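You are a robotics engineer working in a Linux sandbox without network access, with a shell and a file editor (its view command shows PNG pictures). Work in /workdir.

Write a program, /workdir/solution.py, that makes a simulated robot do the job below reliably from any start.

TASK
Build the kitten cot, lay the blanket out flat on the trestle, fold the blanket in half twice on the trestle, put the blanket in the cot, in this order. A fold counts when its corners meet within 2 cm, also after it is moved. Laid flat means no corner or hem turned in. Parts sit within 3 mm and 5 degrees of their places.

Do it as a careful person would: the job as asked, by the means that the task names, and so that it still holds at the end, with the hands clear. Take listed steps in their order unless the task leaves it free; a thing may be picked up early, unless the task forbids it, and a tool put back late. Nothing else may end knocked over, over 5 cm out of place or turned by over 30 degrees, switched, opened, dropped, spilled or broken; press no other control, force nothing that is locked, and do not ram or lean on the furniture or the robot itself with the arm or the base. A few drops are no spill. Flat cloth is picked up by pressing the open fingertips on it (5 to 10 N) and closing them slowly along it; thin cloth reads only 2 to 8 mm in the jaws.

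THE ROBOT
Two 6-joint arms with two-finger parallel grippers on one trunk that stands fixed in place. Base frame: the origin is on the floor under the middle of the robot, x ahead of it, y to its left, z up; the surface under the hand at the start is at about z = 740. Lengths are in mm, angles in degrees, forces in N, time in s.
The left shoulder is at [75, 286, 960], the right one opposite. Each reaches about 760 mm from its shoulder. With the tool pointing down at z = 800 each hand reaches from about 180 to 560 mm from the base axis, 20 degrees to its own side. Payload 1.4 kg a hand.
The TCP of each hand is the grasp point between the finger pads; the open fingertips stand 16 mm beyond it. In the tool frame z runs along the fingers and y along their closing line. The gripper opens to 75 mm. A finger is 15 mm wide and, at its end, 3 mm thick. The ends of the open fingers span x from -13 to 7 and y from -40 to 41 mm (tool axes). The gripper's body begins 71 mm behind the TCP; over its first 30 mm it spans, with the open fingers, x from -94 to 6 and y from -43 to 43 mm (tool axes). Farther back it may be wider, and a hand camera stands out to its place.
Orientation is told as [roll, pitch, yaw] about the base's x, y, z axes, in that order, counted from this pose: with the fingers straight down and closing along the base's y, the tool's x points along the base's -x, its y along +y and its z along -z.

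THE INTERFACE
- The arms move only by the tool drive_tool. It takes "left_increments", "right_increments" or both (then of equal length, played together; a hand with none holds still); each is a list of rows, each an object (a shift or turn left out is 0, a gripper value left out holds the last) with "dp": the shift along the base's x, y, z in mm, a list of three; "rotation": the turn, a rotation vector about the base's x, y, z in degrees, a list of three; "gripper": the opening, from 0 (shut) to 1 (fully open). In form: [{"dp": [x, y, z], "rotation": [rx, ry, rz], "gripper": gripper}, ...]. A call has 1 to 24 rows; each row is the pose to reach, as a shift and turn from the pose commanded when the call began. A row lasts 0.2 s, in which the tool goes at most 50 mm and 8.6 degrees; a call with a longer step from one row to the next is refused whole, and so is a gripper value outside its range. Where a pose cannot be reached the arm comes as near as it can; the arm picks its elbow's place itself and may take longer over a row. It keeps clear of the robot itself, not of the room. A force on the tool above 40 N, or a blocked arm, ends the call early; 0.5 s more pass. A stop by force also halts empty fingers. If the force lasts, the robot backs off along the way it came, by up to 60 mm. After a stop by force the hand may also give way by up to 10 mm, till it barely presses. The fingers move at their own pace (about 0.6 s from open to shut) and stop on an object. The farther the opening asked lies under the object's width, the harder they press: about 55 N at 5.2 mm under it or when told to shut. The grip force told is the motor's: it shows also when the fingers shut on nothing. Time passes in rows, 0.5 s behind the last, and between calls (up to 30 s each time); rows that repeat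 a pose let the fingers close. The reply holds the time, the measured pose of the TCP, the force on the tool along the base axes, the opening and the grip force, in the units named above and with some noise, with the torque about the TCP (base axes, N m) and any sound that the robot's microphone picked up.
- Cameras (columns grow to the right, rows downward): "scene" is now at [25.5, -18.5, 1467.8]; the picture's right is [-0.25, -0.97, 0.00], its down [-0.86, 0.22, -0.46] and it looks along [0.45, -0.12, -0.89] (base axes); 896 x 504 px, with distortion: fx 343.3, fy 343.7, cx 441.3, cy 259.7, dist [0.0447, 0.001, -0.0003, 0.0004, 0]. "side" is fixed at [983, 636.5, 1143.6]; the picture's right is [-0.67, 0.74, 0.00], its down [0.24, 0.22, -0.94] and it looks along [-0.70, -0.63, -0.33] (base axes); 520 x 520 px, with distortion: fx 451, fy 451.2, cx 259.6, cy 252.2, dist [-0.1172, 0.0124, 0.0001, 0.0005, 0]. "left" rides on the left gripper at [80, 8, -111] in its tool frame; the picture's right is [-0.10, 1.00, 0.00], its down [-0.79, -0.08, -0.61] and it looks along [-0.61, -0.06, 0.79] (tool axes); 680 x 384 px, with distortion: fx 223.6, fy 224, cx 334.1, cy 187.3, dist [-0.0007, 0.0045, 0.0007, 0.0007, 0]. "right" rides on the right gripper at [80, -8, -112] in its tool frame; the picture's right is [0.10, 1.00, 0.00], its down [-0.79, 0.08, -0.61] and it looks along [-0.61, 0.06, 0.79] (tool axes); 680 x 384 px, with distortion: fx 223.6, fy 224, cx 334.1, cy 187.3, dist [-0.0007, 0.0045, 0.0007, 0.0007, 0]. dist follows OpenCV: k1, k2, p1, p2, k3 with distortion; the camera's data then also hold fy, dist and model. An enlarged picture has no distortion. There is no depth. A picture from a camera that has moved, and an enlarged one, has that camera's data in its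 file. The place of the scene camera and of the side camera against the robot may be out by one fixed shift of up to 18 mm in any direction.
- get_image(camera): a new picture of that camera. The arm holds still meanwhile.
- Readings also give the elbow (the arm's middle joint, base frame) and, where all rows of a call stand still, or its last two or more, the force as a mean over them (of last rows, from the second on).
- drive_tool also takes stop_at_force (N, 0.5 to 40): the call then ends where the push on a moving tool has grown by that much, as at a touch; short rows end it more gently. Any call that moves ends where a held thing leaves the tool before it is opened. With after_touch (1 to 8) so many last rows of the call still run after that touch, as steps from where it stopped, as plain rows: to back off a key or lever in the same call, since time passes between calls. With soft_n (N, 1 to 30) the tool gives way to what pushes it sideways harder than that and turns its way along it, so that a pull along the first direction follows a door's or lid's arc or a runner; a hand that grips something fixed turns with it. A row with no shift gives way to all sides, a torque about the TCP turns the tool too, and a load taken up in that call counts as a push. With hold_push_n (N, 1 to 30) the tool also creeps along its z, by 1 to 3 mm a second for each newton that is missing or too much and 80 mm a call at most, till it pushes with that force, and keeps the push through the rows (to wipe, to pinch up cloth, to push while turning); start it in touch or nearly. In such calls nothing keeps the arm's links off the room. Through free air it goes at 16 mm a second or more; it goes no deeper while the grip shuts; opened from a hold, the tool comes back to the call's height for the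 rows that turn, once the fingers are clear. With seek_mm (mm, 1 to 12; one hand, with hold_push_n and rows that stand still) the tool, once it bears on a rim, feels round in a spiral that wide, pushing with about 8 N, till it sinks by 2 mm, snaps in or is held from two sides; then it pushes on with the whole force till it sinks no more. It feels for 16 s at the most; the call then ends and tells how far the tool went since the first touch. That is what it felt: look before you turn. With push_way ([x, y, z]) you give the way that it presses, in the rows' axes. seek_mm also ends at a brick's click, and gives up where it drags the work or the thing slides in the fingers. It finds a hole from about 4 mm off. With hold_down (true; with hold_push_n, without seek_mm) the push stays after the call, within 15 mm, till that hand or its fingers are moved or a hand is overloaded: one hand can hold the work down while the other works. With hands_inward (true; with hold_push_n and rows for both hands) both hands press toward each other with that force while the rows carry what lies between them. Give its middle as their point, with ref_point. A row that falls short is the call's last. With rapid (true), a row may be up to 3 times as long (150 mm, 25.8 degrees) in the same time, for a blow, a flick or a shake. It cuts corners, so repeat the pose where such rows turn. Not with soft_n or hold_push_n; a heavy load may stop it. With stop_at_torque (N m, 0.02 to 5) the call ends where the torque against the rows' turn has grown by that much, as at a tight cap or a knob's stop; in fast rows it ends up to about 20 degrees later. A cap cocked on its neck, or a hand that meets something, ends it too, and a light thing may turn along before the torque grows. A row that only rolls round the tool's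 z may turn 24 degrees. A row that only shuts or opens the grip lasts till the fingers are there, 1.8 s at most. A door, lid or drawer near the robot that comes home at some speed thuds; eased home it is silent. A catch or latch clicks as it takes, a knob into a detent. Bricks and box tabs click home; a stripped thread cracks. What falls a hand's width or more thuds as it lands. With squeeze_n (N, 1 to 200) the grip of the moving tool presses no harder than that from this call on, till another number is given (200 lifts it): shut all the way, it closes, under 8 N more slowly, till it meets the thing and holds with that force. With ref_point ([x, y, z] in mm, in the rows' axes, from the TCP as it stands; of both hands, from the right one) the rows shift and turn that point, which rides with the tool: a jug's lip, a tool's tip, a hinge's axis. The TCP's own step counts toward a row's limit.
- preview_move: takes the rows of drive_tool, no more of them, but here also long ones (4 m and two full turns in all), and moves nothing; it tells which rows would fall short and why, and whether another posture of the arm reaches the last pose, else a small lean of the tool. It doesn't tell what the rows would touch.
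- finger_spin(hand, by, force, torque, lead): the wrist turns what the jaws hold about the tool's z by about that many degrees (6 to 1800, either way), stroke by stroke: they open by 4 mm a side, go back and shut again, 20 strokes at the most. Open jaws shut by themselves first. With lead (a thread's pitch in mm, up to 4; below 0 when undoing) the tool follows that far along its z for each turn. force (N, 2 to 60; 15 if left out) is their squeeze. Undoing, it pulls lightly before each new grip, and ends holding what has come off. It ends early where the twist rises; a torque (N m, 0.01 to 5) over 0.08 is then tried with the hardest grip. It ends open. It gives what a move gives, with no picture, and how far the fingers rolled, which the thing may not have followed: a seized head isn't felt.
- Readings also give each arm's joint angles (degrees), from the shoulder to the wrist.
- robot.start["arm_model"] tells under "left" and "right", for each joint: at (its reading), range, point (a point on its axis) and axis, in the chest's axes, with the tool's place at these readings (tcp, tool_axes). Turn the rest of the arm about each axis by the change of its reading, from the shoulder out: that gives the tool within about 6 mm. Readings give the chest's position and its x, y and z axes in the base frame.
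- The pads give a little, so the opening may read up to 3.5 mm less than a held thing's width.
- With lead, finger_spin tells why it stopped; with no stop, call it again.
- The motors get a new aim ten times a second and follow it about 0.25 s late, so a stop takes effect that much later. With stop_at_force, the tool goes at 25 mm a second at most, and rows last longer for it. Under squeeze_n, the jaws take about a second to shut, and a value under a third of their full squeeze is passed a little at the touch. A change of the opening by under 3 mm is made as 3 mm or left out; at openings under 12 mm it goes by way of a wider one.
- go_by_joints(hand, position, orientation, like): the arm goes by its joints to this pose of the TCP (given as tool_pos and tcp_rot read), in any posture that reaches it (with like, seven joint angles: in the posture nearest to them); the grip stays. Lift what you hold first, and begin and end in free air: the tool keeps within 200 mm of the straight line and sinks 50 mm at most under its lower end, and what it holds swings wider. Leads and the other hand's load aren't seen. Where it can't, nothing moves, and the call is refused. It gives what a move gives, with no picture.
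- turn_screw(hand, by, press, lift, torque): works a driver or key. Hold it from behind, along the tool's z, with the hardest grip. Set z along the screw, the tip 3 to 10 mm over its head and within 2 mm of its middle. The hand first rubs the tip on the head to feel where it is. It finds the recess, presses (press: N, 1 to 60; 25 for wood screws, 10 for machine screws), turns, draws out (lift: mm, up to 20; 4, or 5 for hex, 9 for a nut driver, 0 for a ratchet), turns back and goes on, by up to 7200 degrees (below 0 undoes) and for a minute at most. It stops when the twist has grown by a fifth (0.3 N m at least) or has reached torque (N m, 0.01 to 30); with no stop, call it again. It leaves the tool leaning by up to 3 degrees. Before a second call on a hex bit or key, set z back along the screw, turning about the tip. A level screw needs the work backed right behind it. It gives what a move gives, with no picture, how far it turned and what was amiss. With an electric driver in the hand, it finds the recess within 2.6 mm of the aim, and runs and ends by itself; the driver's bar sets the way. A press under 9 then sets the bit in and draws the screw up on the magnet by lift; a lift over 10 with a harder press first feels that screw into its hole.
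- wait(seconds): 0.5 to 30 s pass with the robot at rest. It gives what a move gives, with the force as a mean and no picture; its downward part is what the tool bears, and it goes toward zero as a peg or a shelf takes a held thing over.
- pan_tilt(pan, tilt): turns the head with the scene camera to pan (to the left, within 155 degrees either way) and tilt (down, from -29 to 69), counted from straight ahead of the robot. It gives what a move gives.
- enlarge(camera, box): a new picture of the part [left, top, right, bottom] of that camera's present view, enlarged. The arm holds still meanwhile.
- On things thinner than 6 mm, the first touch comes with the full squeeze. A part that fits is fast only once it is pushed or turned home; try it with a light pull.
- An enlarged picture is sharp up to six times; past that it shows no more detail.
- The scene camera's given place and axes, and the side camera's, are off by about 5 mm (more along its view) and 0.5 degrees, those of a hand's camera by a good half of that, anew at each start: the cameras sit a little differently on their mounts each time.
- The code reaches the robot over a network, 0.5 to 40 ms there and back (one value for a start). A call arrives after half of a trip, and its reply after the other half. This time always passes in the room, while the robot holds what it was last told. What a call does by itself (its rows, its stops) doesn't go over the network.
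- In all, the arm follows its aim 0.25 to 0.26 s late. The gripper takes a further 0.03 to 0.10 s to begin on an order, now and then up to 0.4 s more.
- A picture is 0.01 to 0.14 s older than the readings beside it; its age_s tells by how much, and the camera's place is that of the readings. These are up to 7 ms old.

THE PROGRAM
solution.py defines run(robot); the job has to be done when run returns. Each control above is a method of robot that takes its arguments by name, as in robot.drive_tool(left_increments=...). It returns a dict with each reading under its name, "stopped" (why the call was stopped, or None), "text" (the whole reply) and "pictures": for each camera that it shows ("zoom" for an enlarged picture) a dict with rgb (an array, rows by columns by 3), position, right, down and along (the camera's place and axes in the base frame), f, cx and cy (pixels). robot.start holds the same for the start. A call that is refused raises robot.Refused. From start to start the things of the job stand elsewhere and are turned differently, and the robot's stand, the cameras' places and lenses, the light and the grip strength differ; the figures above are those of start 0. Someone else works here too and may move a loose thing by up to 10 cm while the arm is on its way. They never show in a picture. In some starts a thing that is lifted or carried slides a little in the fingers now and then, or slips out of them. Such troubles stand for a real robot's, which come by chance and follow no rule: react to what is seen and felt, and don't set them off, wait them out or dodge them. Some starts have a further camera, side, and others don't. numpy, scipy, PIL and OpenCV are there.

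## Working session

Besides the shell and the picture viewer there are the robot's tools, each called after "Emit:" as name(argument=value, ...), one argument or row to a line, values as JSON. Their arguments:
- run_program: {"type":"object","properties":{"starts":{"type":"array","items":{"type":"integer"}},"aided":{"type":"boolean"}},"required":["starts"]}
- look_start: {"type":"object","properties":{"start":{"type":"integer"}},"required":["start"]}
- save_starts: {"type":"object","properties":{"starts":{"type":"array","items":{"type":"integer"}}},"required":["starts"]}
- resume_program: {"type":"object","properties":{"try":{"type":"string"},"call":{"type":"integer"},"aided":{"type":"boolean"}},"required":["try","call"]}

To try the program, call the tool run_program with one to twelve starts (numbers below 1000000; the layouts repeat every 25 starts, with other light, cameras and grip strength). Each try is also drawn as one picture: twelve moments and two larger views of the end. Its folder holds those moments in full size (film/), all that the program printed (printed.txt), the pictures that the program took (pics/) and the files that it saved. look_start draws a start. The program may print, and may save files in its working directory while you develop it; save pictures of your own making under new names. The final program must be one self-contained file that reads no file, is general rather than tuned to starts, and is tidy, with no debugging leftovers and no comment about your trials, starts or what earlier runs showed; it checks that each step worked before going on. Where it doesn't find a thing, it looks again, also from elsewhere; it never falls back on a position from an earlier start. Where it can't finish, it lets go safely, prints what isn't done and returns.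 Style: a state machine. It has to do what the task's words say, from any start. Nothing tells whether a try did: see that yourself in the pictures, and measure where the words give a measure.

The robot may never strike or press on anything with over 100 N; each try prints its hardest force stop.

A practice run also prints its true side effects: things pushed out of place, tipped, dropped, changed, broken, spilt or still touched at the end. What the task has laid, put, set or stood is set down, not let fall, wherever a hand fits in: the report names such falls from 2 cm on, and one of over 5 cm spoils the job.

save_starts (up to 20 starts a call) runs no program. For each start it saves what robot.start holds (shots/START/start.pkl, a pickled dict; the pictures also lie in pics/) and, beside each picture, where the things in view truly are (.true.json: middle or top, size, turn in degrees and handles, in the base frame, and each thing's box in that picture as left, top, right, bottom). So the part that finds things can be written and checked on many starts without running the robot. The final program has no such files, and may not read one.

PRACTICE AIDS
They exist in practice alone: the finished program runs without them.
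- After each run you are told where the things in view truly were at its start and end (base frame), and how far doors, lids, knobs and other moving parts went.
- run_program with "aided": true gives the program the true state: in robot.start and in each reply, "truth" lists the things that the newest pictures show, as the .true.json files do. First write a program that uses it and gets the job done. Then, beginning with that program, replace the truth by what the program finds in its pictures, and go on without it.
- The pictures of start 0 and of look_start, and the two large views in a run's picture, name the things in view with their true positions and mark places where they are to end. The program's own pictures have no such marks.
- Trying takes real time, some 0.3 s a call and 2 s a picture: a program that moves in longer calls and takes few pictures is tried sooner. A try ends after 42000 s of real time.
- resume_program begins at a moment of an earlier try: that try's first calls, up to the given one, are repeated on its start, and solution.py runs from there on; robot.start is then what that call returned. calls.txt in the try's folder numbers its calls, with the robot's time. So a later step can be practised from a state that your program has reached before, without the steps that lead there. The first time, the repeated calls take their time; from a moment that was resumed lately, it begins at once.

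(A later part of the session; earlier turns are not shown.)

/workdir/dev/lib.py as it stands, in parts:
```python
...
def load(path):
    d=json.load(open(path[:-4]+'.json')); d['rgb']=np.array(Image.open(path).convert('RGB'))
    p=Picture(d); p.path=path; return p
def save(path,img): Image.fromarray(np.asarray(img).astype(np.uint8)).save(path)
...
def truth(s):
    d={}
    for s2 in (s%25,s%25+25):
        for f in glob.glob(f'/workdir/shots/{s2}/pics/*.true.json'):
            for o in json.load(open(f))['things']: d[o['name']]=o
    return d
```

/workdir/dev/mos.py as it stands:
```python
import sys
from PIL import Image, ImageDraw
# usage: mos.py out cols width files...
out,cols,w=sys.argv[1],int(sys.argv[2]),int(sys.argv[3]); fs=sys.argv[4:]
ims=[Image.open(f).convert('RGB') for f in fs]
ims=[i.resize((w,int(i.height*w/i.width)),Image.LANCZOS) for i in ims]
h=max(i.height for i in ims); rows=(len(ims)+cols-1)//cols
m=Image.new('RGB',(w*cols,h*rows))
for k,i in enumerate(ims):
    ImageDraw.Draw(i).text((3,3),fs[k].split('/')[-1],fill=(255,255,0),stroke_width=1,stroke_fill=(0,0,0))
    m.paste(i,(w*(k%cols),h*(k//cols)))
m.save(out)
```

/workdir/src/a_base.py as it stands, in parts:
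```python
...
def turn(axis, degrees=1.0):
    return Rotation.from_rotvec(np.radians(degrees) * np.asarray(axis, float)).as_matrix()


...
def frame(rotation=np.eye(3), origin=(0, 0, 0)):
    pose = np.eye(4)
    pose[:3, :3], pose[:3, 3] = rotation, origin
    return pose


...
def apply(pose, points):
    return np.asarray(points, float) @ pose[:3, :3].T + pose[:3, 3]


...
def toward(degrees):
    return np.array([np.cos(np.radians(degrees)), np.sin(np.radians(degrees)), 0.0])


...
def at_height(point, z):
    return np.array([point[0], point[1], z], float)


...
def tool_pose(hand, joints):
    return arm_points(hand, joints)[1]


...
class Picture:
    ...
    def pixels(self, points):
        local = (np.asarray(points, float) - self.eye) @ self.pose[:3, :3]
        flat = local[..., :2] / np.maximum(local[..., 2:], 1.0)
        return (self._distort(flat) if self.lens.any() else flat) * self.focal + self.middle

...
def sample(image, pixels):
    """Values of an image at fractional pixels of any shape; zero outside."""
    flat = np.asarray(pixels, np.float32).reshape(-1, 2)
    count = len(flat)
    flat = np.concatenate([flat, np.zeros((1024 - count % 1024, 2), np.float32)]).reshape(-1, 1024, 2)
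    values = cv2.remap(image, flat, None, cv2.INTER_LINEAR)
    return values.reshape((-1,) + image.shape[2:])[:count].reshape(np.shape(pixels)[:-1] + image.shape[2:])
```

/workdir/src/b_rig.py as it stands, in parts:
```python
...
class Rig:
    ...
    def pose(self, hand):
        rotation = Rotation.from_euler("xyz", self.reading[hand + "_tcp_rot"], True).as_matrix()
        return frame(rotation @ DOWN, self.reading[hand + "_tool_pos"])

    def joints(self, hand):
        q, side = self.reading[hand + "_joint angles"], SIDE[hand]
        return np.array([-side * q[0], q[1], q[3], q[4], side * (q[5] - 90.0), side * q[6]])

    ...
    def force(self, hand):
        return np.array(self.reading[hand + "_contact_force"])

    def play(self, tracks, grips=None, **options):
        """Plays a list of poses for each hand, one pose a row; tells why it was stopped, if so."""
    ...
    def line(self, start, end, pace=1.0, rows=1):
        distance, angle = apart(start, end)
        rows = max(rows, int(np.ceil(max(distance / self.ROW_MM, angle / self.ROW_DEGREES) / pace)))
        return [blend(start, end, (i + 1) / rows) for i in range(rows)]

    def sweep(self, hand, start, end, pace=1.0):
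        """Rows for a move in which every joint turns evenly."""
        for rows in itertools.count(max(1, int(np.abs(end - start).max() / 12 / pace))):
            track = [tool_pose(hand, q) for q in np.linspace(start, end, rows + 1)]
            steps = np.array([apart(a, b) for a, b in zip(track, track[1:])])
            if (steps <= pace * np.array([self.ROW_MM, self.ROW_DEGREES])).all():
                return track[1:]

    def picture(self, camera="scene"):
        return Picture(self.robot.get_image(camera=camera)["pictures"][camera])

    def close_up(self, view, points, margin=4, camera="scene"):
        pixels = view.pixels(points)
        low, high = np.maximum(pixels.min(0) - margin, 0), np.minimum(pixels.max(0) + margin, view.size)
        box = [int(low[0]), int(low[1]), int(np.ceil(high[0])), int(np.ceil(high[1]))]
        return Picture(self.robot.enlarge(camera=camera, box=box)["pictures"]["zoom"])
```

View /tmp/m.png

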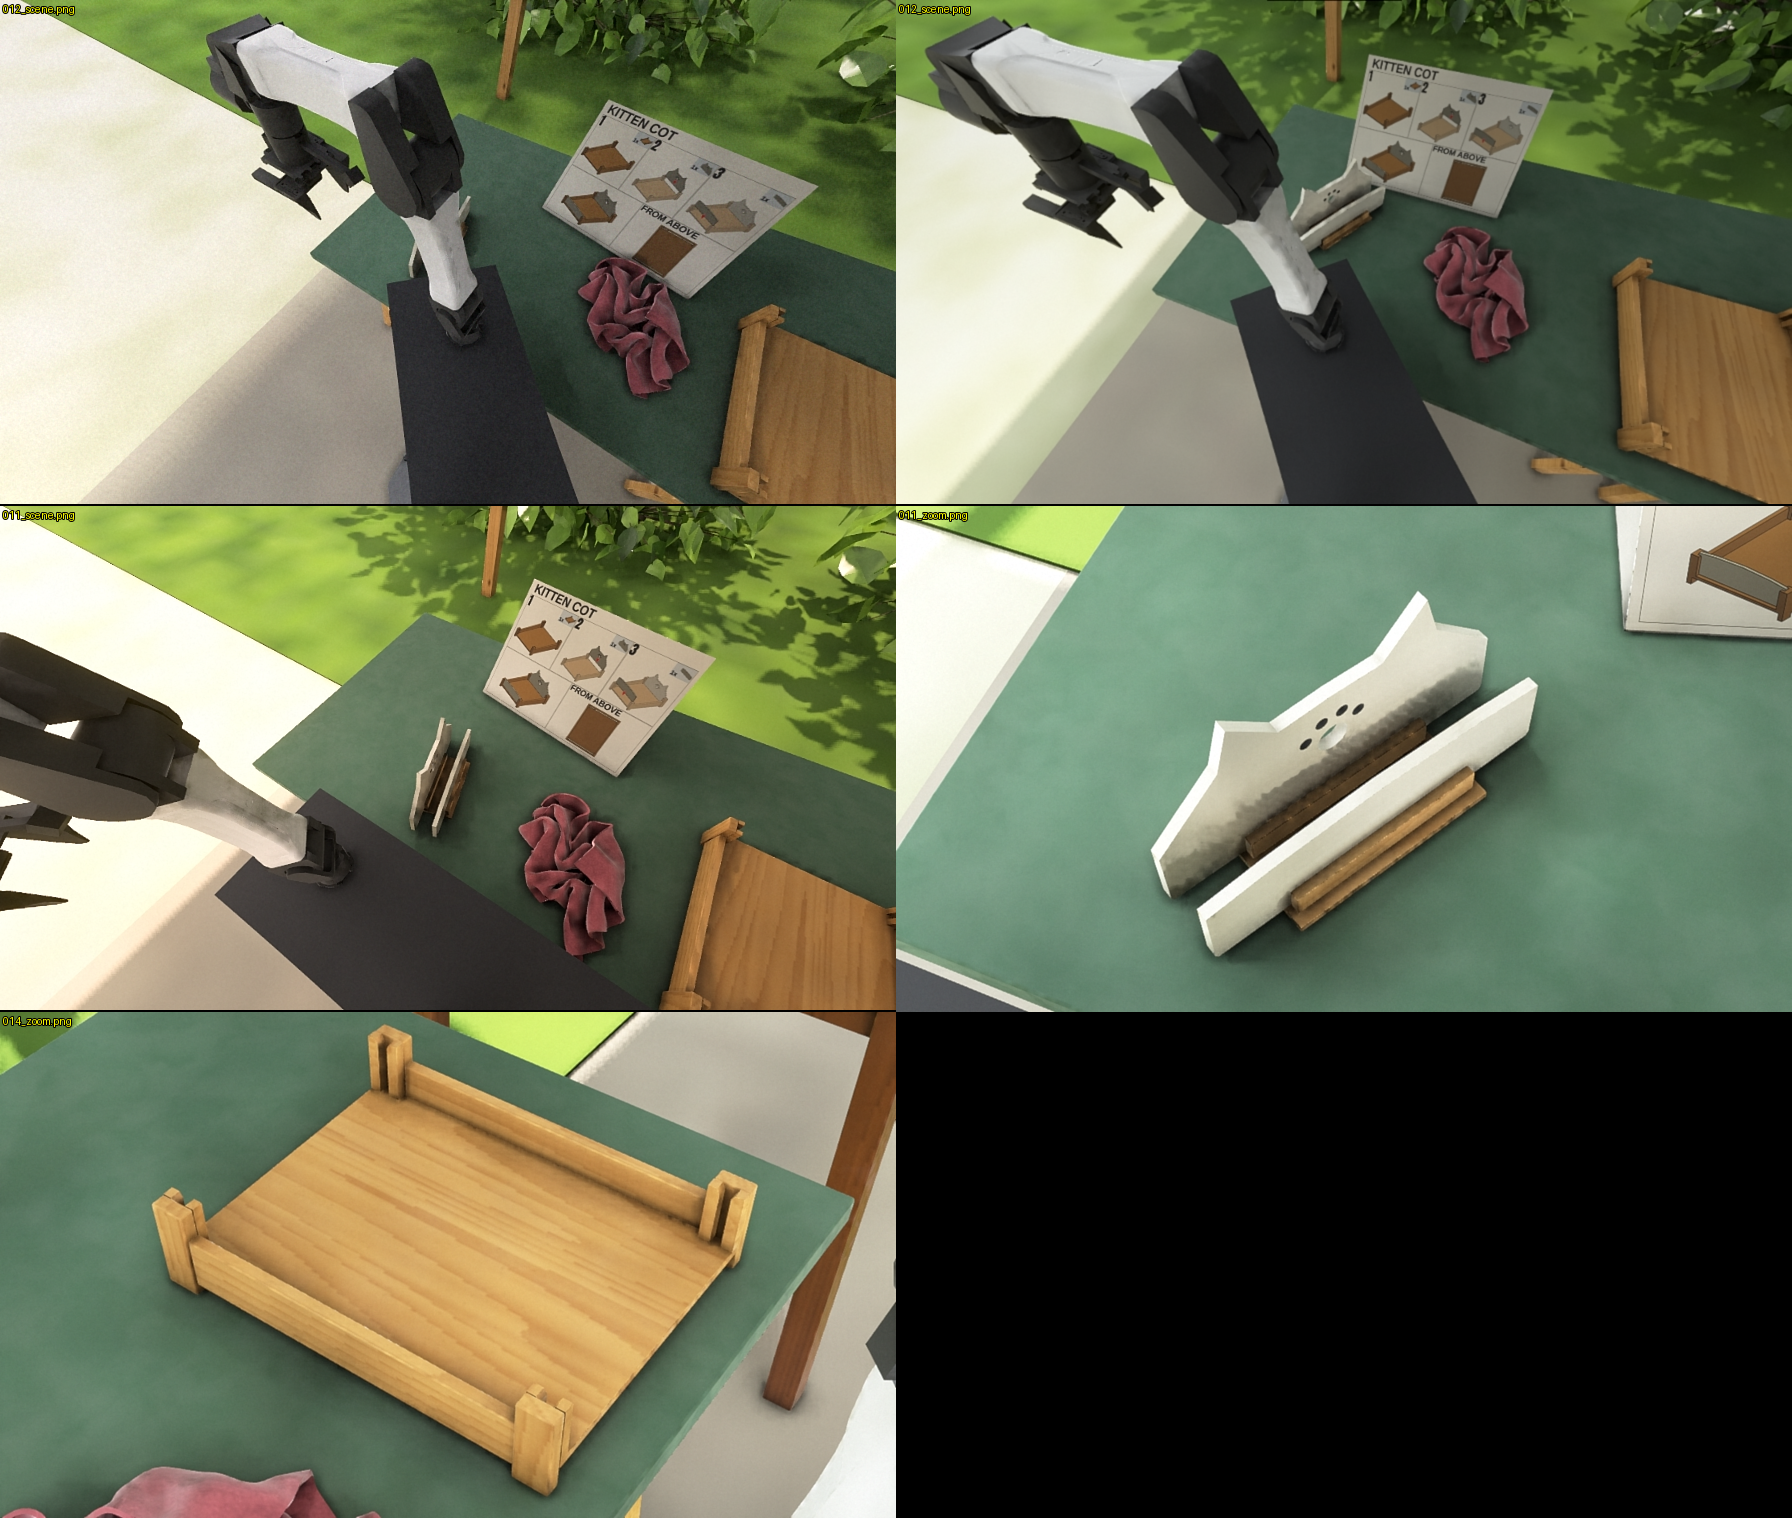

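```bash
cd /workdir; cat >> dev/lib.py <<'E'
import re
def start_no(): return int(re.search(r'start(\d+)',os.getcwd()).group(1))
def log(*a):
    with open('log.txt','a') as f: print(*a,file=f)
class Spy:
    """dev wrapper: logs every call and keeps truth"""
    def __init__(s,robot):
        s._r=robot; s.start=robot.start; s.Refused=robot.Refused; s.T={o['name']:o for o in robot.start.get('truth',[])}; s.n=0; s.t0=time.time()
        s.f=open('calls.pkl','wb')
    def __getattr__(s,name):
        def call(**k):
            r=getattr(s._r,name)(**k); s.n+=1
            s.T.update({o['name']:o for o in r.get('truth',[])})
            pickle.dump((s.n,name,k,{a:b for a,b in r.items() if a!='pictures'},time.time()-s.t0),s.f); s.f.flush()
            extra=[l for l in r['text'].split('\n') if not re.match(r'(t:|left_|right_|chest|head pan|taken|\S+ joints allow|[\d.]+ times)',l)]
            if extra or r['stopped']: log('   #',s.n,name,r.get('t'),extra)
            return r
        return call
def box(c,size,yaw=0):
    return np.array([np.array(c)+turn(EZ,yaw)@(np.array(s)*size/2) for s in itertools.product((-1,1),repeat=3)])
def calls(d):
    out=[];f=open(d+'/calls.pkl','rb')
    try:
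        while True: out.append(pickle.load(f))
    except Exception: return out
E
cat > solution.py <<'E'
import sys; sys.path.insert(0,'/workdir/dev')
from lib import *
def st(g,h,tag=''): log(g.robot.n,round(g.reading['t'],1),round(time.time()-g.robot.t0),tag,h,g.pose(h)[:3,3],g.reading[h+'_tcp_rot'],'F',g.force(h),'gap',g.gap(h),g.reading[h+'_grasp_force'])
def go(g,goals,grips=None,pace=1.0):
    g.play({h:g.line(g.aim[h],p,pace) for h,p in goals.items()},grips)
def run(robot):
    robot=Spy(robot); g=Rig(robot); T=robot.T; S=start_no()
    if S==1:
        h='right'; q0=np.array([20,20,75,70,0,0.])
        g.play({h:g.sweep(h,g.joints(h),q0)})
        for d in [0,3,3.3,3.6,3.9,4.2,4.5,4.2,3.9,3.6,3.3,3.0,2.7,2.4,2.1,1.8,1.5,1.5,-3,0,3,0,-10,0,10,0]:
            g.play({h:g.line(g.aim[h],tool_pose(h,q0+d))}); log(d,g.joints(h)-q0,g.force(h),g.reading[h+'_ft_torque'])
        for pre in (5,-5,5,-5):
            g.play({h:g.line(g.aim[h],tool_pose(h,q0+pre))})
            g.play({h:g.line(g.aim[h],tool_pose(h,q0))+[tool_pose(h,q0+a*(-1)**i*np.array([1,1,-1,1,1,1])) for i,a in enumerate(np.linspace(1.6,0,12))]}); log('dither',pre,g.joints(h)-q0,g.force(h))
        return
    robot.pan_tilt(pan=0,tilt=55)
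    v=g.picture()
    C=np.array(T['blanket']['own_corners']); mid=np.array(T['blanket']['centre'])
    opening={4:40,29:60,54:25}[S]
    for h,c,inw in (('right',C[2],toward(120)),('left',C[3],toward(-35))):
        p=c+inw*28
        R=turn(EZ,20 if h=='right' else -30)@DOWN
        go(g,{h:frame(R,at_height(p,860))},{h:opening}); st(g,h,'above')
        go(g,{h:frame(R,at_height(p,775))}); st(g,h,'near')
        g.close_up(v,box(at_height(p,770),[100,100,60])); g.picture(h)
        g.play({h:[g.aim[h]]*10},hold_push_n=6); st(g,h,'push')
        g.picture(h)
        g.play({h:[g.aim[h]]*12},{h:np.linspace(opening,0,10)},hold_push_n=6); st(g,h,'closed')
        g.aim[h]=g.pose(h)
        g.close_up(v,box(at_height(p,770),[100,100,60]))
        go(g,{h:frame(R,at_height(p,830))},pace=.5); st(g,h,'lifted')
        g.close_up(v,box(at_height(p,800),[100,100,60])); g.picture(h); log(T['blanket'])
        if h=='right': go(g,{h:frame(turn(EY,-20)@DOWN,[450,-260,900])})
    R=turn(EY,-80)@DOWN
    go(g,{h:frame(R,[480,130*SIDE[h]-40,1250]) for h in HANDS})
    for w in (130,160,180,200,220,240,260):
        go(g,{h:frame(R,[480,w*SIDE[h]-40,1250]) for h in HANDS})
        for h in HANDS: st(g,h,w)
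        g.picture(); g.picture('side'); log(T['blanket'])
E
```

```text
(no output)
```

Emit:
run_program(
  starts=[1,4,29,54],
  aided=true,
)

```text
start 1: the program ran to its end; ended at 43 s after 35 calls; force stops 0; side effects: none; picture: runs/005_start1/film.png
truly, at the start (base frame, mm): headboard middle [470.0, 336.0, 820.0], turned 25.0 degrees; footboard middle [492.0, 290.0, 781.0], turned 25.0 degrees; blanket middle [458.0, -65.0, 763.0], its own corners [[430.0, 16.0, 743.0], [577.0, 16.0, 752.0], [407.0, -172.0, 749.0], [282.0, -104.0, 743.0]], 25% lying open; trestle top [580.0, -50.0, 740.0], turned -90.0 degrees; cot top [435.0, -470.0, 768.0], turned -90.0 degrees; board rack middle [481.0, 313.0, 753.0], turned 25.0 degrees; kitten cot middle [435.0, -470.0, 782.0], turned -90.0 degrees
truly, at the end (base frame, mm): headboard middle [470.0, 336.0, 820.0], turned 25.0 degrees; footboard middle [492.0, 290.0, 781.0], turned 25.0 degrees; blanket middle [458.0, -65.0, 763.0], its own corners [[430.0, 16.0, 743.0], [577.0, 16.0, 752.0], [407.0, -172.0, 749.0], [282.0, -104.0, 743.0]], 25% lying open; trestle top [580.0, -50.0, 740.0], turned -90.0 degrees; cot top [435.0, -470.0, 768.0], turned -90.0 degrees; board rack middle [481.0, 313.0, 753.0], turned 25.0 degrees; kitten cot middle [435.0, -470.0, 782.0], turned -90.0 degrees; cot leaflet middle [759.0, -4.0, 873.0], turned -89.0 degrees

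start 4: the program ran to its end; ended at 33 s after 47 calls; force stops 0; side effects: kb blanket is still touched; picture: runs/005_start4/film.png
truly, at the start (base frame, mm): headboard middle [493.0, 247.0, 820.0], turned -26.0 degrees; footboard middle [471.0, 202.0, 781.0], turned -26.0 degrees; blanket middle [419.0, -7.0, 761.0], its own corners [[394.0, 79.0, 743.0], [541.0, 69.0, 753.0], [489.0, -196.0, 743.0], [244.0, -32.0, 743.0]], 30% lying open; trestle top [580.0, -50.0, 740.0], turned -90.0 degrees; cot top [435.0, -470.0, 768.0], turned -90.0 degrees; board rack middle [482.0, 224.0, 753.0], turned -26.0 degrees; kitten cot middle [435.0, -470.0, 782.0], turned -90.0 degrees
truly, at the end (base frame, mm): headboard middle [493.0, 247.0, 820.0], turned -26.0 degrees; footboard middle [471.0, 202.0, 781.0], turned -26.0 degrees; blanket middle [510.0, 181.0, 951.0], its own corners [[398.0, 212.0, 768.0], [527.0, 87.0, 743.0], [425.0, 192.0, 939.0], [469.0, 233.0, 1142.0]], 14% lying open; trestle top [580.0, -50.0, 740.0], turned -90.0 degrees; cot top [435.0, -470.0, 768.0], turned -90.0 degrees

start 29: the program ran to its end; ended at 38 s after 47 calls; force stops 0; side effects: kb blanket is still touched; picture: runs/005_start29/film.png
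truly, at the start (base frame, mm): headboard middle [493.0, 247.0, 820.0], turned -26.0 degrees; footboard middle [471.0, 202.0, 781.0], turned -26.0 degrees; blanket middle [419.0, -7.0, 761.0], its own corners [[394.0, 79.0, 743.0], [541.0, 69.0, 753.0], [489.0, -196.0, 743.0], [244.0, -32.0, 743.0]], 30% lying open; trestle top [580.0, -50.0, 740.0], turned -90.0 degrees; cot top [435.0, -470.0, 768.0], turned -90.0 degrees; kitten cot middle [435.0, -470.0, 782.0], turned -90.0 degrees; board rack middle [482.0, 224.0, 753.0], turned -26.0 degrees
truly, at the end (base frame, mm): headboard middle [493.0, 247.0, 820.0], turned -26.0 degrees; footboard middle [471.0, 202.0, 781.0], turned -26.0 degrees; blanket middle [505.0, -11.0, 1044.0], its own corners [[432.0, 155.0, 840.0], [566.0, -158.0, 790.0], [488.0, -224.0, 1215.0], [499.0, 124.0, 1160.0]], 11% lying open; trestle top [580.0, -50.0, 740.0], turned -90.0 degrees; cot top [435.0, -470.0, 768.0], turned -90.0 degrees

start 54: the program ran to its end; ended at 43 s after 47 calls; force stops 0; side effects: none; picture: runs/005_start54/film.png
truly, at the start (base frame, mm): headboard middle [493.0, 247.0, 820.0], turned -26.0 degrees; footboard middle [471.0, 202.0, 781.0], turned -26.0 degrees; blanket middle [419.0, -7.0, 761.0], its own corners [[394.0, 79.0, 743.0], [541.0, 69.0, 753.0], [489.0, -196.0, 743.0], [244.0, -32.0, 743.0]], 30% lying open; trestle top [580.0, -50.0, 740.0], turned -90.0 degrees; cot top [435.0, -470.0, 768.0], turned -90.0 degrees; board rack middle [482.0, 224.0, 753.0], turned -26.0 degrees; kitten cot middle [435.0, -470.0, 782.0], turned -90.0 degrees
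truly, at the end (base frame, mm): headboard middle [493.0, 247.0, 820.0], turned -26.0 degrees; footboard middle [471.0, 202.0, 781.0], turned -26.0 degrees; blanket middle [419.0, -9.0, 760.0], its own corners [[394.0, 79.0, 743.0], [541.0, 69.0, 753.0], [495.0, -199.0, 743.0], [242.0, -28.0, 743.0]], 31% lying open; trestle top [580.0, -50.0, 740.0], turned -90.0 degrees; cot top [435.0, -470.0, 768.0], turned -90.0 degrees
```

```bash
cd /workdir; cat runs/005_start1/log.txt; sed -E "s/\{'name.*own_corners//" runs/005_start4/log.txt; for s in 29 54; do grep -v name runs/005_start$s/log.txt | grep -E 'push|closed|lifted| 2[0-9]0 left'; done; ls runs/005_start4/pics/*.png | xargs -n1 basename | tr '\n' ' '
```

```text
0 [-0.1 -0.3  0.3  0.2  0.1 -0.2] [-1.9 -0.3 -0.5] [0.02, 0.03, 0.01]
3 [2.9 2.6 3.6 2.7 2.9 2.8] [-6.7 -2.6 -3.9] [-0.04, -0.09, -0.07]
3.3 [3.1 2.8 3.6 2.9 3.  3.2] [5.3 1.1 2.8] [-0.02, -0.01, 0.0]
3.6 [3.4 3.2 3.6 3.5 3.3 3.6] [1.3 0.9 1. ] [-0.03, 0.02, -0.02]
3.9 [3.7 3.8 3.7 4.1 3.7 3.9] [-1.4 -1.1 -0.2] [-0.01, -0.02, -0.04]
4.2 [3.9 4.1 4.1 4.1 4.  4. ] [2.1 0.5 0.4] [-0.06, 0.02, -0.06]
4.5 [4.4 4.2 4.5 4.2 4.1 4.3] [4.3 1.6 2.4] [-0.04, 0.03, 0.0]
4.2 [4.2 4.2 4.4 4.1 4.2 4.4] [2.4 1.5 1.1] [-0.03, 0.04, 0.02]
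3.9 [3.9 4.  4.1 3.8 4.  3.9] [2.5 1.9 0.4] [-0.01, 0.04, 0.12]
3.6 [3.7 3.7 3.8 3.6 3.7 3.8] [6.8 3.2 2.2] [0.03, 0.04, 0.06]
3.3 [3.4 3.6 3.5 3.5 3.4 3.4] [ 0.7  0.6 -1. ] [0.0, 0.05, 0.04]
3.0 [3.1 3.5 2.9 3.4 3.1 3.1] [-3.  -1.5 -2.8] [0.03, 0.03, 0.03]
2.7 [2.7 2.9 2.8 2.8 2.9 2.9] [7.8 2.8 2.1] [0.02, 0.07, 0.05]
2.4 [2.5 2.8 2.5 2.6 2.6 2.4] [ 0.9  0.5 -1.8] [0.01, 0.04, 0.08]
2.1 [2.3 2.6 2.3 2.4 2.3 2.4] [ 0.  -0.2 -0.7] [0.04, 0.0, 0.0]
1.8 [2.  2.2 1.9 2.  2.  1.9] [6.7 3.3 3.3] [0.05, 0.09, 0.05]
1.5 [1.6 1.7 1.8 1.4 1.6 1.6] [ 2.   0.5 -0.2] [0.0, 0.08, 0.03]
1.5 [1.6 1.7 1.8 1.4 1.7 1.6] [-0.4  0.5 -0.1] [0.02, 0.02, -0.01]
-3 [-2.8 -3.2 -2.5 -2.9 -3.  -2.7] [4.4 2.6 3.5] [0.01, 0.11, 0.08]
0 [-0.1 -0.4  0.3 -0.3 -0.2 -0. ] [-3.8 -2.2 -2.7] [0.07, -0.09, -0.03]
3 [2.9 2.8 2.8 2.6 2.7 2.7] [-3.7 -2.4 -1.1] [0.0, -0.04, 0.0]
0 [ 0.2  0.5  0.2  0.2 -0.   0.2] [-6.2 -0.6 -4.3] [0.08, -0.03, 0.0]
-10 [-10.1  -9.9  -9.7  -9.7  -9.5  -9.7] [-7.7 -1.2 -7.5] [0.02, -0.1, 0.04]
0 [-0.1 -0.4  0.1 -0.2 -0.1 -0.3] [-6.4 -2.6 -4.1] [0.14, 0.01, -0.02]
10 [ 9.7 10.   9.2 10.  10.   9.7] [-2.1 -2.1 -0.6] [-0.07, 0.02, 0.03]
0 [-0.1  1.1 -0.8  0.7  0.4  0.7] [-5.2 -0.4 -4.2] [0.02, -0.08, -0.04]
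dither 5 [-0.1  0.3 -0.2  0.1 -0.1  0.1] [-2.7 -0.2 -2. ]
dither -5 [ 0.1 -0.2  0.1  0.  -0.   0.1] [-0.6 -0.8  0.4]
dither 5 [ 0.1  0.  -0.2  0.  -0.   0.1] [6.3 1.5 3.1]
dither -5 [-0.1 -0.2  0.3 -0.1  0.1  0.2] [-7.  -3.2 -4.1]
3 2.8 3 above right [ 477.  -169.7  857.4] [0.0, -0.5, 19.9] F [-11.6  -2.7  -0.5] gap 40.0 0.1
4 3.7 4 near right [ 475.8 -169.2  776.3] [0.1, -0.3, 19.9] F [0.8 1.2 0.5] gap 40.0 0.1
7 6.3 15 push right [ 476.2 -169.6  759.2] [0.1, -0.4, 19.9] F [-1.8 -0.2  5.4] gap 40.0 0.0
9 11.0 37 closed right [ 478.  -169.2  758.4] [0.0, -0.6, 19.9] F [0.6 0.3 8.2] gap 0.0 44.4
11 12.3 43 lifted right [ 469.2 -172.8  803.8] [0.1, 1.1, 20.1] F [-0.3  0.1 -2.4] gap 0.0 45.0
': [[394.0, 79.0, 743.0], [541.0, 69.0, 753.0], [499.0, -202.0, 743.0], [244.0, -32.0, 743.0]], 'lies_open': 0.31}
15 16.4 48 above left [268.1 -46.9 858.4] [-0.1, -0.1, -30.3] F [-3.1  5.4 -0.7] gap 40.0 0.1
16 17.4 50 near left [270.3 -51.4 776. ] [-0.1, -0.2, -30.1] F [ 3.7 -6.2 -0.1] gap 40.0 0.1
19 19.9 65 push left [269.7 -51.4 765.1] [-0.1, -0.2, -30.1] F [-0.6  0.   6. ] gap 40.2 0.3
21 23.7 96 closed left [270.7 -49.5 764.1] [0.3, -0.1, -30.2] F [-0.4  1.3  9.9] gap 3.0 58.4
23 24.8 106 lifted left [266.3 -47.9 806.7] [-0.1, 0.0, -30.2] F [ 4.7 -8.  -0.9] gap 3.0 58.3
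': [[394.0, 79.0, 743.0], [541.0, 69.0, 753.0], [499.0, -202.0, 743.0], [231.0, -30.0, 744.0]], 'lies_open': 0.3}
27 28.4 132 130 left [ 474.7   87.5 1214.6] [5.2, -77.8, -5.9] F [-0.6  0.7 -2.4] gap 2.7 57.9
27 28.4 132 130 right [ 479.1 -172.4 1223.3] [-0.2, -78.9, 0.4] F [ 0.4 -0.1  0.2] gap 0.0 44.8
': [[425.0, 107.0, 755.0], [540.0, 74.0, 744.0], [438.0, 89.0, 931.0], [471.0, 110.0, 1138.0]], 'lies_open': 0.11}
30 29.2 139 160 left [ 476.4  117.4 1217.4] [4.6, -78.0, -4.8] F [ 1.3 -2.9 -0.4] gap 2.7 57.9
30 29.2 139 160 right [ 479.2 -202.8 1223.7] [-0.2, -79.2, 0.2] F [3.6 2.6 5.4] gap 0.0 44.5
': [[428.0, 131.0, 758.0], [539.0, 74.0, 744.0], [439.0, 122.0, 933.0], [473.0, 142.0, 1141.0]], 'lies_open': 0.11}
33 30.0 146 180 left [ 475.8  138.  1216.9] [4.2, -77.9, -4.4] F [ 4.6 -5.8  5.6] gap 2.7 58.5
33 30.0 146 180 right [ 478.  -223.9 1223.4] [-0.2, -79.2, 0.1] F [1.7 0.8 1.8] gap 0.0 44.8
': [[396.0, 158.0, 767.0], [534.0, 77.0, 744.0], [430.0, 123.0, 934.0], [471.0, 159.0, 1140.0]], 'lies_open': 0.11}
36 30.8 153 200 left [ 474.6  156.6 1217.9] [3.8, -77.9, -4.1] F [ 2.2 -2.7  3.4] gap 2.7 58.4
36 30.8 153 200 right [ 479.3 -241.9 1223.5] [-0.1, -79.1, 0.0] F [3.2 1.2 4.1] gap 0.0 44.1
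': [[399.0, 164.0, 766.0], [530.0, 78.0, 744.0], [428.0, 142.0, 936.0], [469.0, 177.0, 1141.0]], 'lies_open': 0.12}
39 31.5 159 220 left [ 476.1  176.9 1217.5] [3.6, -77.8, -3.9] F [ 1.4 -2.6  2. ] gap 2.7 57.8
39 31.5 159 220 right [ 478.5 -262.3 1224.4] [0.2, -79.3, -0.2] F [0.8 0.4 2.2] gap 0.0 44.3
': [[391.0, 187.0, 771.0], [529.0, 81.0, 744.0], [429.0, 158.0, 936.0], [470.0, 195.0, 1141.0]], 'lies_open': 0.13}
42 32.2 166 240 left [ 475.7  197.8 1218.3] [3.0, -77.8, -3.4] F [ 3.1 -1.6  2.4] gap 2.7 58.2
42 32.2 166 240 right [ 478.4 -280.3 1225.3] [0.1, -79.4, 0.0] F [3.5 0.1 3.7] gap 0.0 44.9
': [[394.0, 208.0, 771.0], [527.0, 86.0, 744.0], [426.0, 175.0, 938.0], [469.0, 215.0, 1142.0]], 'lies_open': 0.14}
45 33.0 173 260 left [ 476.   216.2 1218.7] [2.3, -77.8, -2.8] F [-1.9 -1.3 -3.1] gap 2.7 57.7
45 33.0 173 260 right [ 478.6 -300.  1225.3] [0.3, -79.3, -0.3] F [0.8 0.4 0.7] gap 0.0 44.6
': [[398.0, 212.0, 768.0], [527.0, 87.0, 743.0], [425.0, 192.0, 939.0], [469.0, 233.0, 1142.0]], 'lies_open': 0.14}
7 6.1 14 push right [ 477.  -171.2  758.3] [0.0, -0.5, 20.0] F [5.8 1.3 1.9] gap 60.2 0.0
9 10.3 35 closed right [ 475.  -164.9  757.4] [1.7, -0.4, 19.7] F [-1.2  0.1  9.1] gap 3.5 57.9
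11 11.6 43 lifted right [ 473.4 -178.4  801.6] [-0.9, 0.8, 19.9] F [-1.9  0.6 -2.6] gap 3.5 58.3
19 19.2 85 push left [268.8 -48.7 763.1] [-0.3, -0.4, -30.0] F [0.5 1.5 5.8] gap 59.8 0.0
21 28.5 165 closed left [266.1 -57.3 762.1] [-2.6, -0.5, -29.9] F [-0.5  0.7  8.5] gap 5.8 6.4
23 29.9 178 lifted left [267.7 -39.7 804.2] [2.4, 0.6, -30.1] F [-0.1 -0.8 -1.4] gap 3.2 57.8
36 35.7 226 200 left [ 480.1  141.4 1214.2] [1.4, -77.6, -4.7] F [ 1.2 -7.5  1.2] gap 3.2 58.2
39 36.4 233 220 left [ 478.9  146.4 1215.5] [-4.8, -77.8, -2.1] F [  2.8 -11.4   2.2] gap 3.2 57.7
42 37.2 239 240 left [ 477.4  150.8 1215.8] [-10.8, -77.7, 0.0] F [ -2.3 -11.8  -4.5] gap 3.2 58.2
45 38.0 245 260 left [ 475.1  154.3 1216.8] [-16.4, -77.8, 1.6] F [  3.2 -17.5   3.6] gap 3.2 58.3
7 6.3 13 push right [ 477.8 -171.1  759.4] [0.1, -0.6, 19.8] F [-1.1  0.3  4.4] gap 25.5 0.1
9 14.7 56 closed right [ 477.8 -170.9  758. ] [0.1, -0.3, 20.1] F [-3.6  0.2  8.5] gap 1.8 0.1
11 16.6 64 lifted right [ 471.9 -173.6  802. ] [0.1, 0.4, 20.0] F [ 0.6  0.9 -0.2] gap 0.0 44.8
19 24.4 91 push left [268.  -50.6 764.8] [-0.4, -0.3, -29.8] F [-1.9  2.9  6.9] gap 24.5 0.0
21 32.8 158 closed left [267.4 -50.9 763.1] [-0.3, -0.1, -30.2] F [-0.5  2.3  9.6] gap 1.8 0.1
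23 34.5 167 lifted left [264.8 -44.9 804.7] [0.5, 0.5, -29.7] F [-0.3  0.4 -0.7] gap 0.0 44.9
36 40.6 178 200 left [ 478.6  159.9 1226.3] [0.2, -79.6, 0.1] F [ 1.5 -1.6  2. ] gap 0.0 44.7
39 41.5 180 220 left [ 478.7  180.6 1225.5] [0.2, -79.5, 0.2] F [-2.1 -0.2 -2.9] gap 0.0 44.7
42 42.4 182 240 left [ 478.6  200.6 1226.1] [0.0, -79.6, 0.4] F [ 0.4 -0.8  1.1] gap 0.0 44.2
45 43.2 184 260 left [ 479.   220.3 1227.3] [-0.5, -79.8, 0.8] F [ 2.2 -2.2  3.8] gap 0.0 44.2
000_left.png 000_right.png 000_scene.png 000_side.png 002_scene.png 005_zoom.png 006_right.png 009_right.png 011_zoom.png 014_zoom.png 015_right.png 020_zoom.png 021_left.png 023_left.png 026_zoom.png 028_zoom.png 029_left.png 032_scene.png 033_side.png 035_scene.png 036_side.png 038_scene.png 039_side.png 041_scene.png 042_side.png 044_scene.png 045_side.png 047_scene.png 048_side.png 050_scene.png 051_side.png 
```

```bash
cd /workdir; P=runs/005_start4/pics; Q=runs/005_start29/pics; python3 dev/mos.py /tmp/m.png 3 600 $P/005_zoom.png $P/009_right.png $P/011_zoom.png $P/023_left.png $P/028_zoom.png $P/029_left.png $Q/009_right.png $Q/014_zoom.png $Q/015_right.png $Q/038_scene.png $Q/050_scene.png $P/050_scene.png;  python3 dev/mos.py /tmp/m2.png 3 520 $Q/039_side.png $Q/051_side.png $P/051_side.png; grep own_c runs/005_start29/log.txt | sed -E "s/\{'name.*own_corners//"
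```

```text
': [[394.0, 79.0, 743.0], [541.0, 69.0, 753.0], [477.0, -181.0, 787.0], [244.0, -32.0, 743.0]], 'lies_open': 0.31}
': [[394.0, 79.0, 743.0], [540.0, 68.0, 755.0], [453.0, -266.0, 859.0], [246.0, -21.0, 748.0]], 'lies_open': 0.36}
': [[450.0, 81.0, 838.0], [581.0, -123.0, 769.0], [496.0, -177.0, 1208.0], [516.0, 90.0, 1160.0]], 'lies_open': 0.13}
': [[428.0, 120.0, 845.0], [578.0, -142.0, 775.0], [496.0, -202.0, 1211.0], [515.0, 115.0, 1162.0]], 'lies_open': 0.13}
': [[456.0, 173.0, 839.0], [584.0, -148.0, 782.0], [497.0, -211.0, 1211.0], [512.0, 124.0, 1158.0]], 'lies_open': 0.13}
': [[453.0, 169.0, 836.0], [572.0, -152.0, 784.0], [496.0, -217.0, 1212.0], [512.0, 128.0, 1156.0]], 'lies_open': 0.11}
': [[440.0, 155.0, 838.0], [578.0, -152.0, 786.0], [495.0, -221.0, 1212.0], [509.0, 129.0, 1157.0]], 'lies_open': 0.11}
': [[447.0, 168.0, 838.0], [578.0, -155.0, 790.0], [493.0, -222.0, 1214.0], [505.0, 127.0, 1159.0]], 'lies_open': 0.12}
': [[432.0, 155.0, 840.0], [566.0, -158.0, 790.0], [488.0, -224.0, 1215.0], [499.0, 124.0, 1160.0]], 'lies_open': 0.11}
```

View /tmp/m.png

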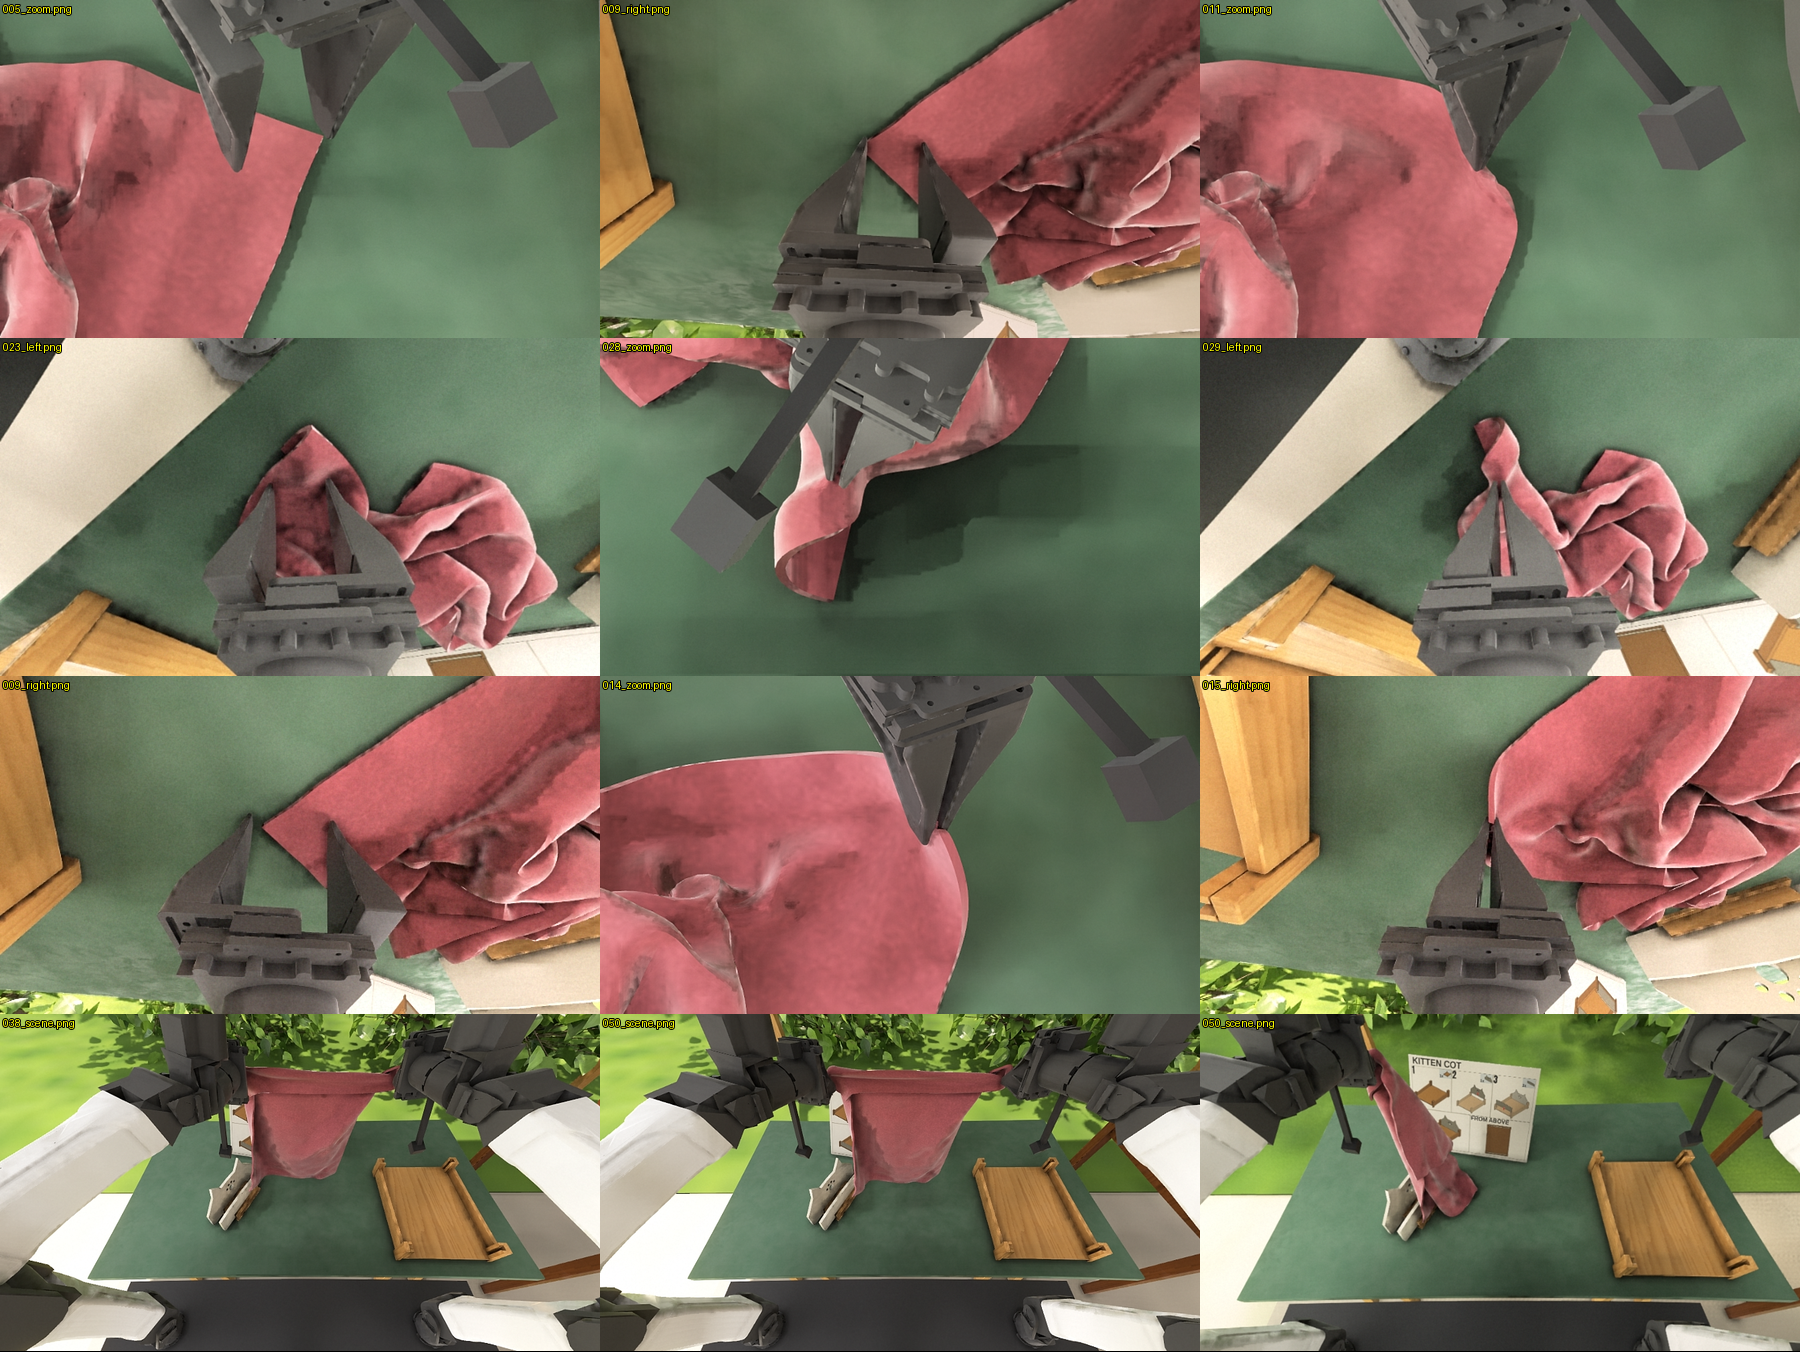

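View /tmp/m2.png

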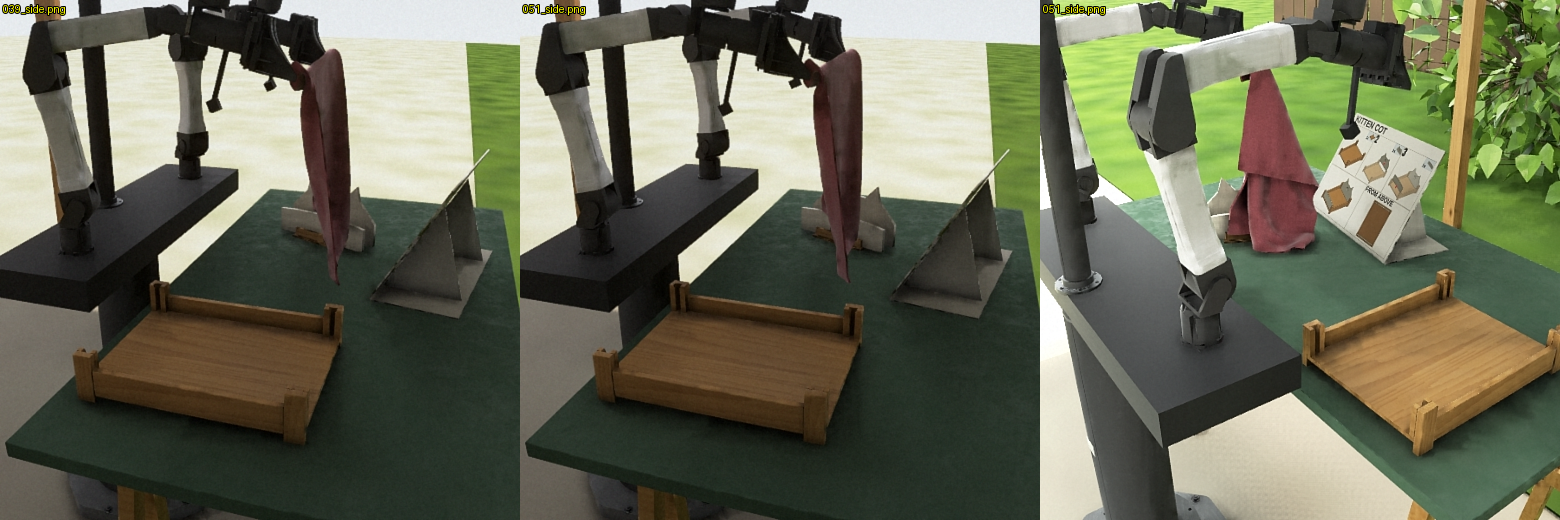

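```bash
cd /workdir; cat > /tmp/a.py <<'E'
import sys; sys.path.insert(0,'/workdir/dev')
from lib import *
P=[load(f'runs/003_start6/pics/00{i}_zoom.png') for i in (4,5,6)]
off=[(0,0),(896,0),(0,506)]
names='xi yi xc ya yb yc yd zr xro xri zn'.split(); x0=[135,158,125,180,166,178,168,58,147,135,85]
def obs(d):
    xi,yi,xc,ya,yb,yc,yd,zr,xro,xri,zn=d
    return [(0,(428,102),(-149,188,85)),(0,(493,107),(-xi,188,85)),(0,(526,226),(-xi,yi,85)),(0,(461,220),(-149,yi,85)),(0,(548,108),(-xc,188,85)),(0,(556,139),(-xc,ya,85)),(0,(575,198),(-xc,yb,85)),(0,(582,229),(-xc,yi,85)),(0,(256,368),(-149,188,0)),(0,(280,480),(-149,yi,0)),(0,(416,311),(-xro,yi,zr)),(0,(471,314),(-xri,yi,zr)),
    (1,(1488,93),(149,188,85)),(1,(1550,214),(149,yi,85)),(1,(1482,208),(xi,yi,85)),(1,(1421,87),(xi,188,85)),(1,(1364,81),(xc,188,85)),(1,(1379,112),(xc,ya,85)),(1,(1411,176),(xc,yb,85)),(1,(1427,207),(xc,yi,85)),(1,(1163,268),(xc,188,28)),(1,(1184,306),(xc,yc,28)),(1,(1200,349),(xc,yd,28)),(1,(1221,389),(xc,yi,28)),(1,(1268,393),(xi,yi,28)),(1,(1390,300),(xri,yi,zr)),(1,(1446,303),(xro,yi,zr)),
    (2,(481,582),(-149,-yi,zn)),(2,(550,587),(-xi,-yi,zn)),(2,(594,751),(-xi,-188,zn)),(2,(522,744),(-149,-188,zn)),(2,(299,879),(-149,-188,0)),(2,(364,884),(-xi,-188,0)),(2,(266,728),(-149,-yi,0)),(2,(611,590),(-xc,-yi,zn)),(2,(621,629),(-xc,-yb,zn)),(2,(645,712),(-xc,-ya,zn)),(2,(657,754),(-xc,-188,zn))]
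def res(x):
    T=frame(turn(x[:3])@turn(EZ,-45),np.array([711,-25,740])+x[3:6])
    return np.concatenate([P[i].pixels(apply(T,X))+off[i]-u for i,u,X in obs(x[6:])])
r=optimize.least_squares(res,np.r_[np.zeros(6),x0]);print(r.x[:6],dict(zip(names,r.x[6:].round(1).tolist())),np.std(r.fun))
# boards
p=load('runs/004_start19/pics/011_zoom.png'); T=truth(19)
ims=[]
for n in ('headboard','footboard'):
    B=frame(turn(EZ,T[n]['yaw']),at_height(T[n]['centre'],746))
    X,Z=np.meshgrid(np.arange(-160,160,.25),np.arange(170 if n[0]=='h' else 100,-30,-.25))
    ims.append(sample(p.rgb,p.pixels(apply(B,np.stack([X,0*X-4.5,Z],-1)))))
save('/tmp/m.png',np.vstack(ims))
E
python3 /tmp/a.py
```

```text
[ 0.2 -0.1 -0.5 -1.6  2.4  7.9] {'xi': 136.2, 'yi': 156.6, 'xc': 125.6, 'ya': 180.2, 'yb': 164.3, 'yc': 177.6, 'yd': 166.8, 'zr': 59.0, 'xro': 147.1, 'xri': 136.4, 'zn': 84.3} 1.870125840796765
```

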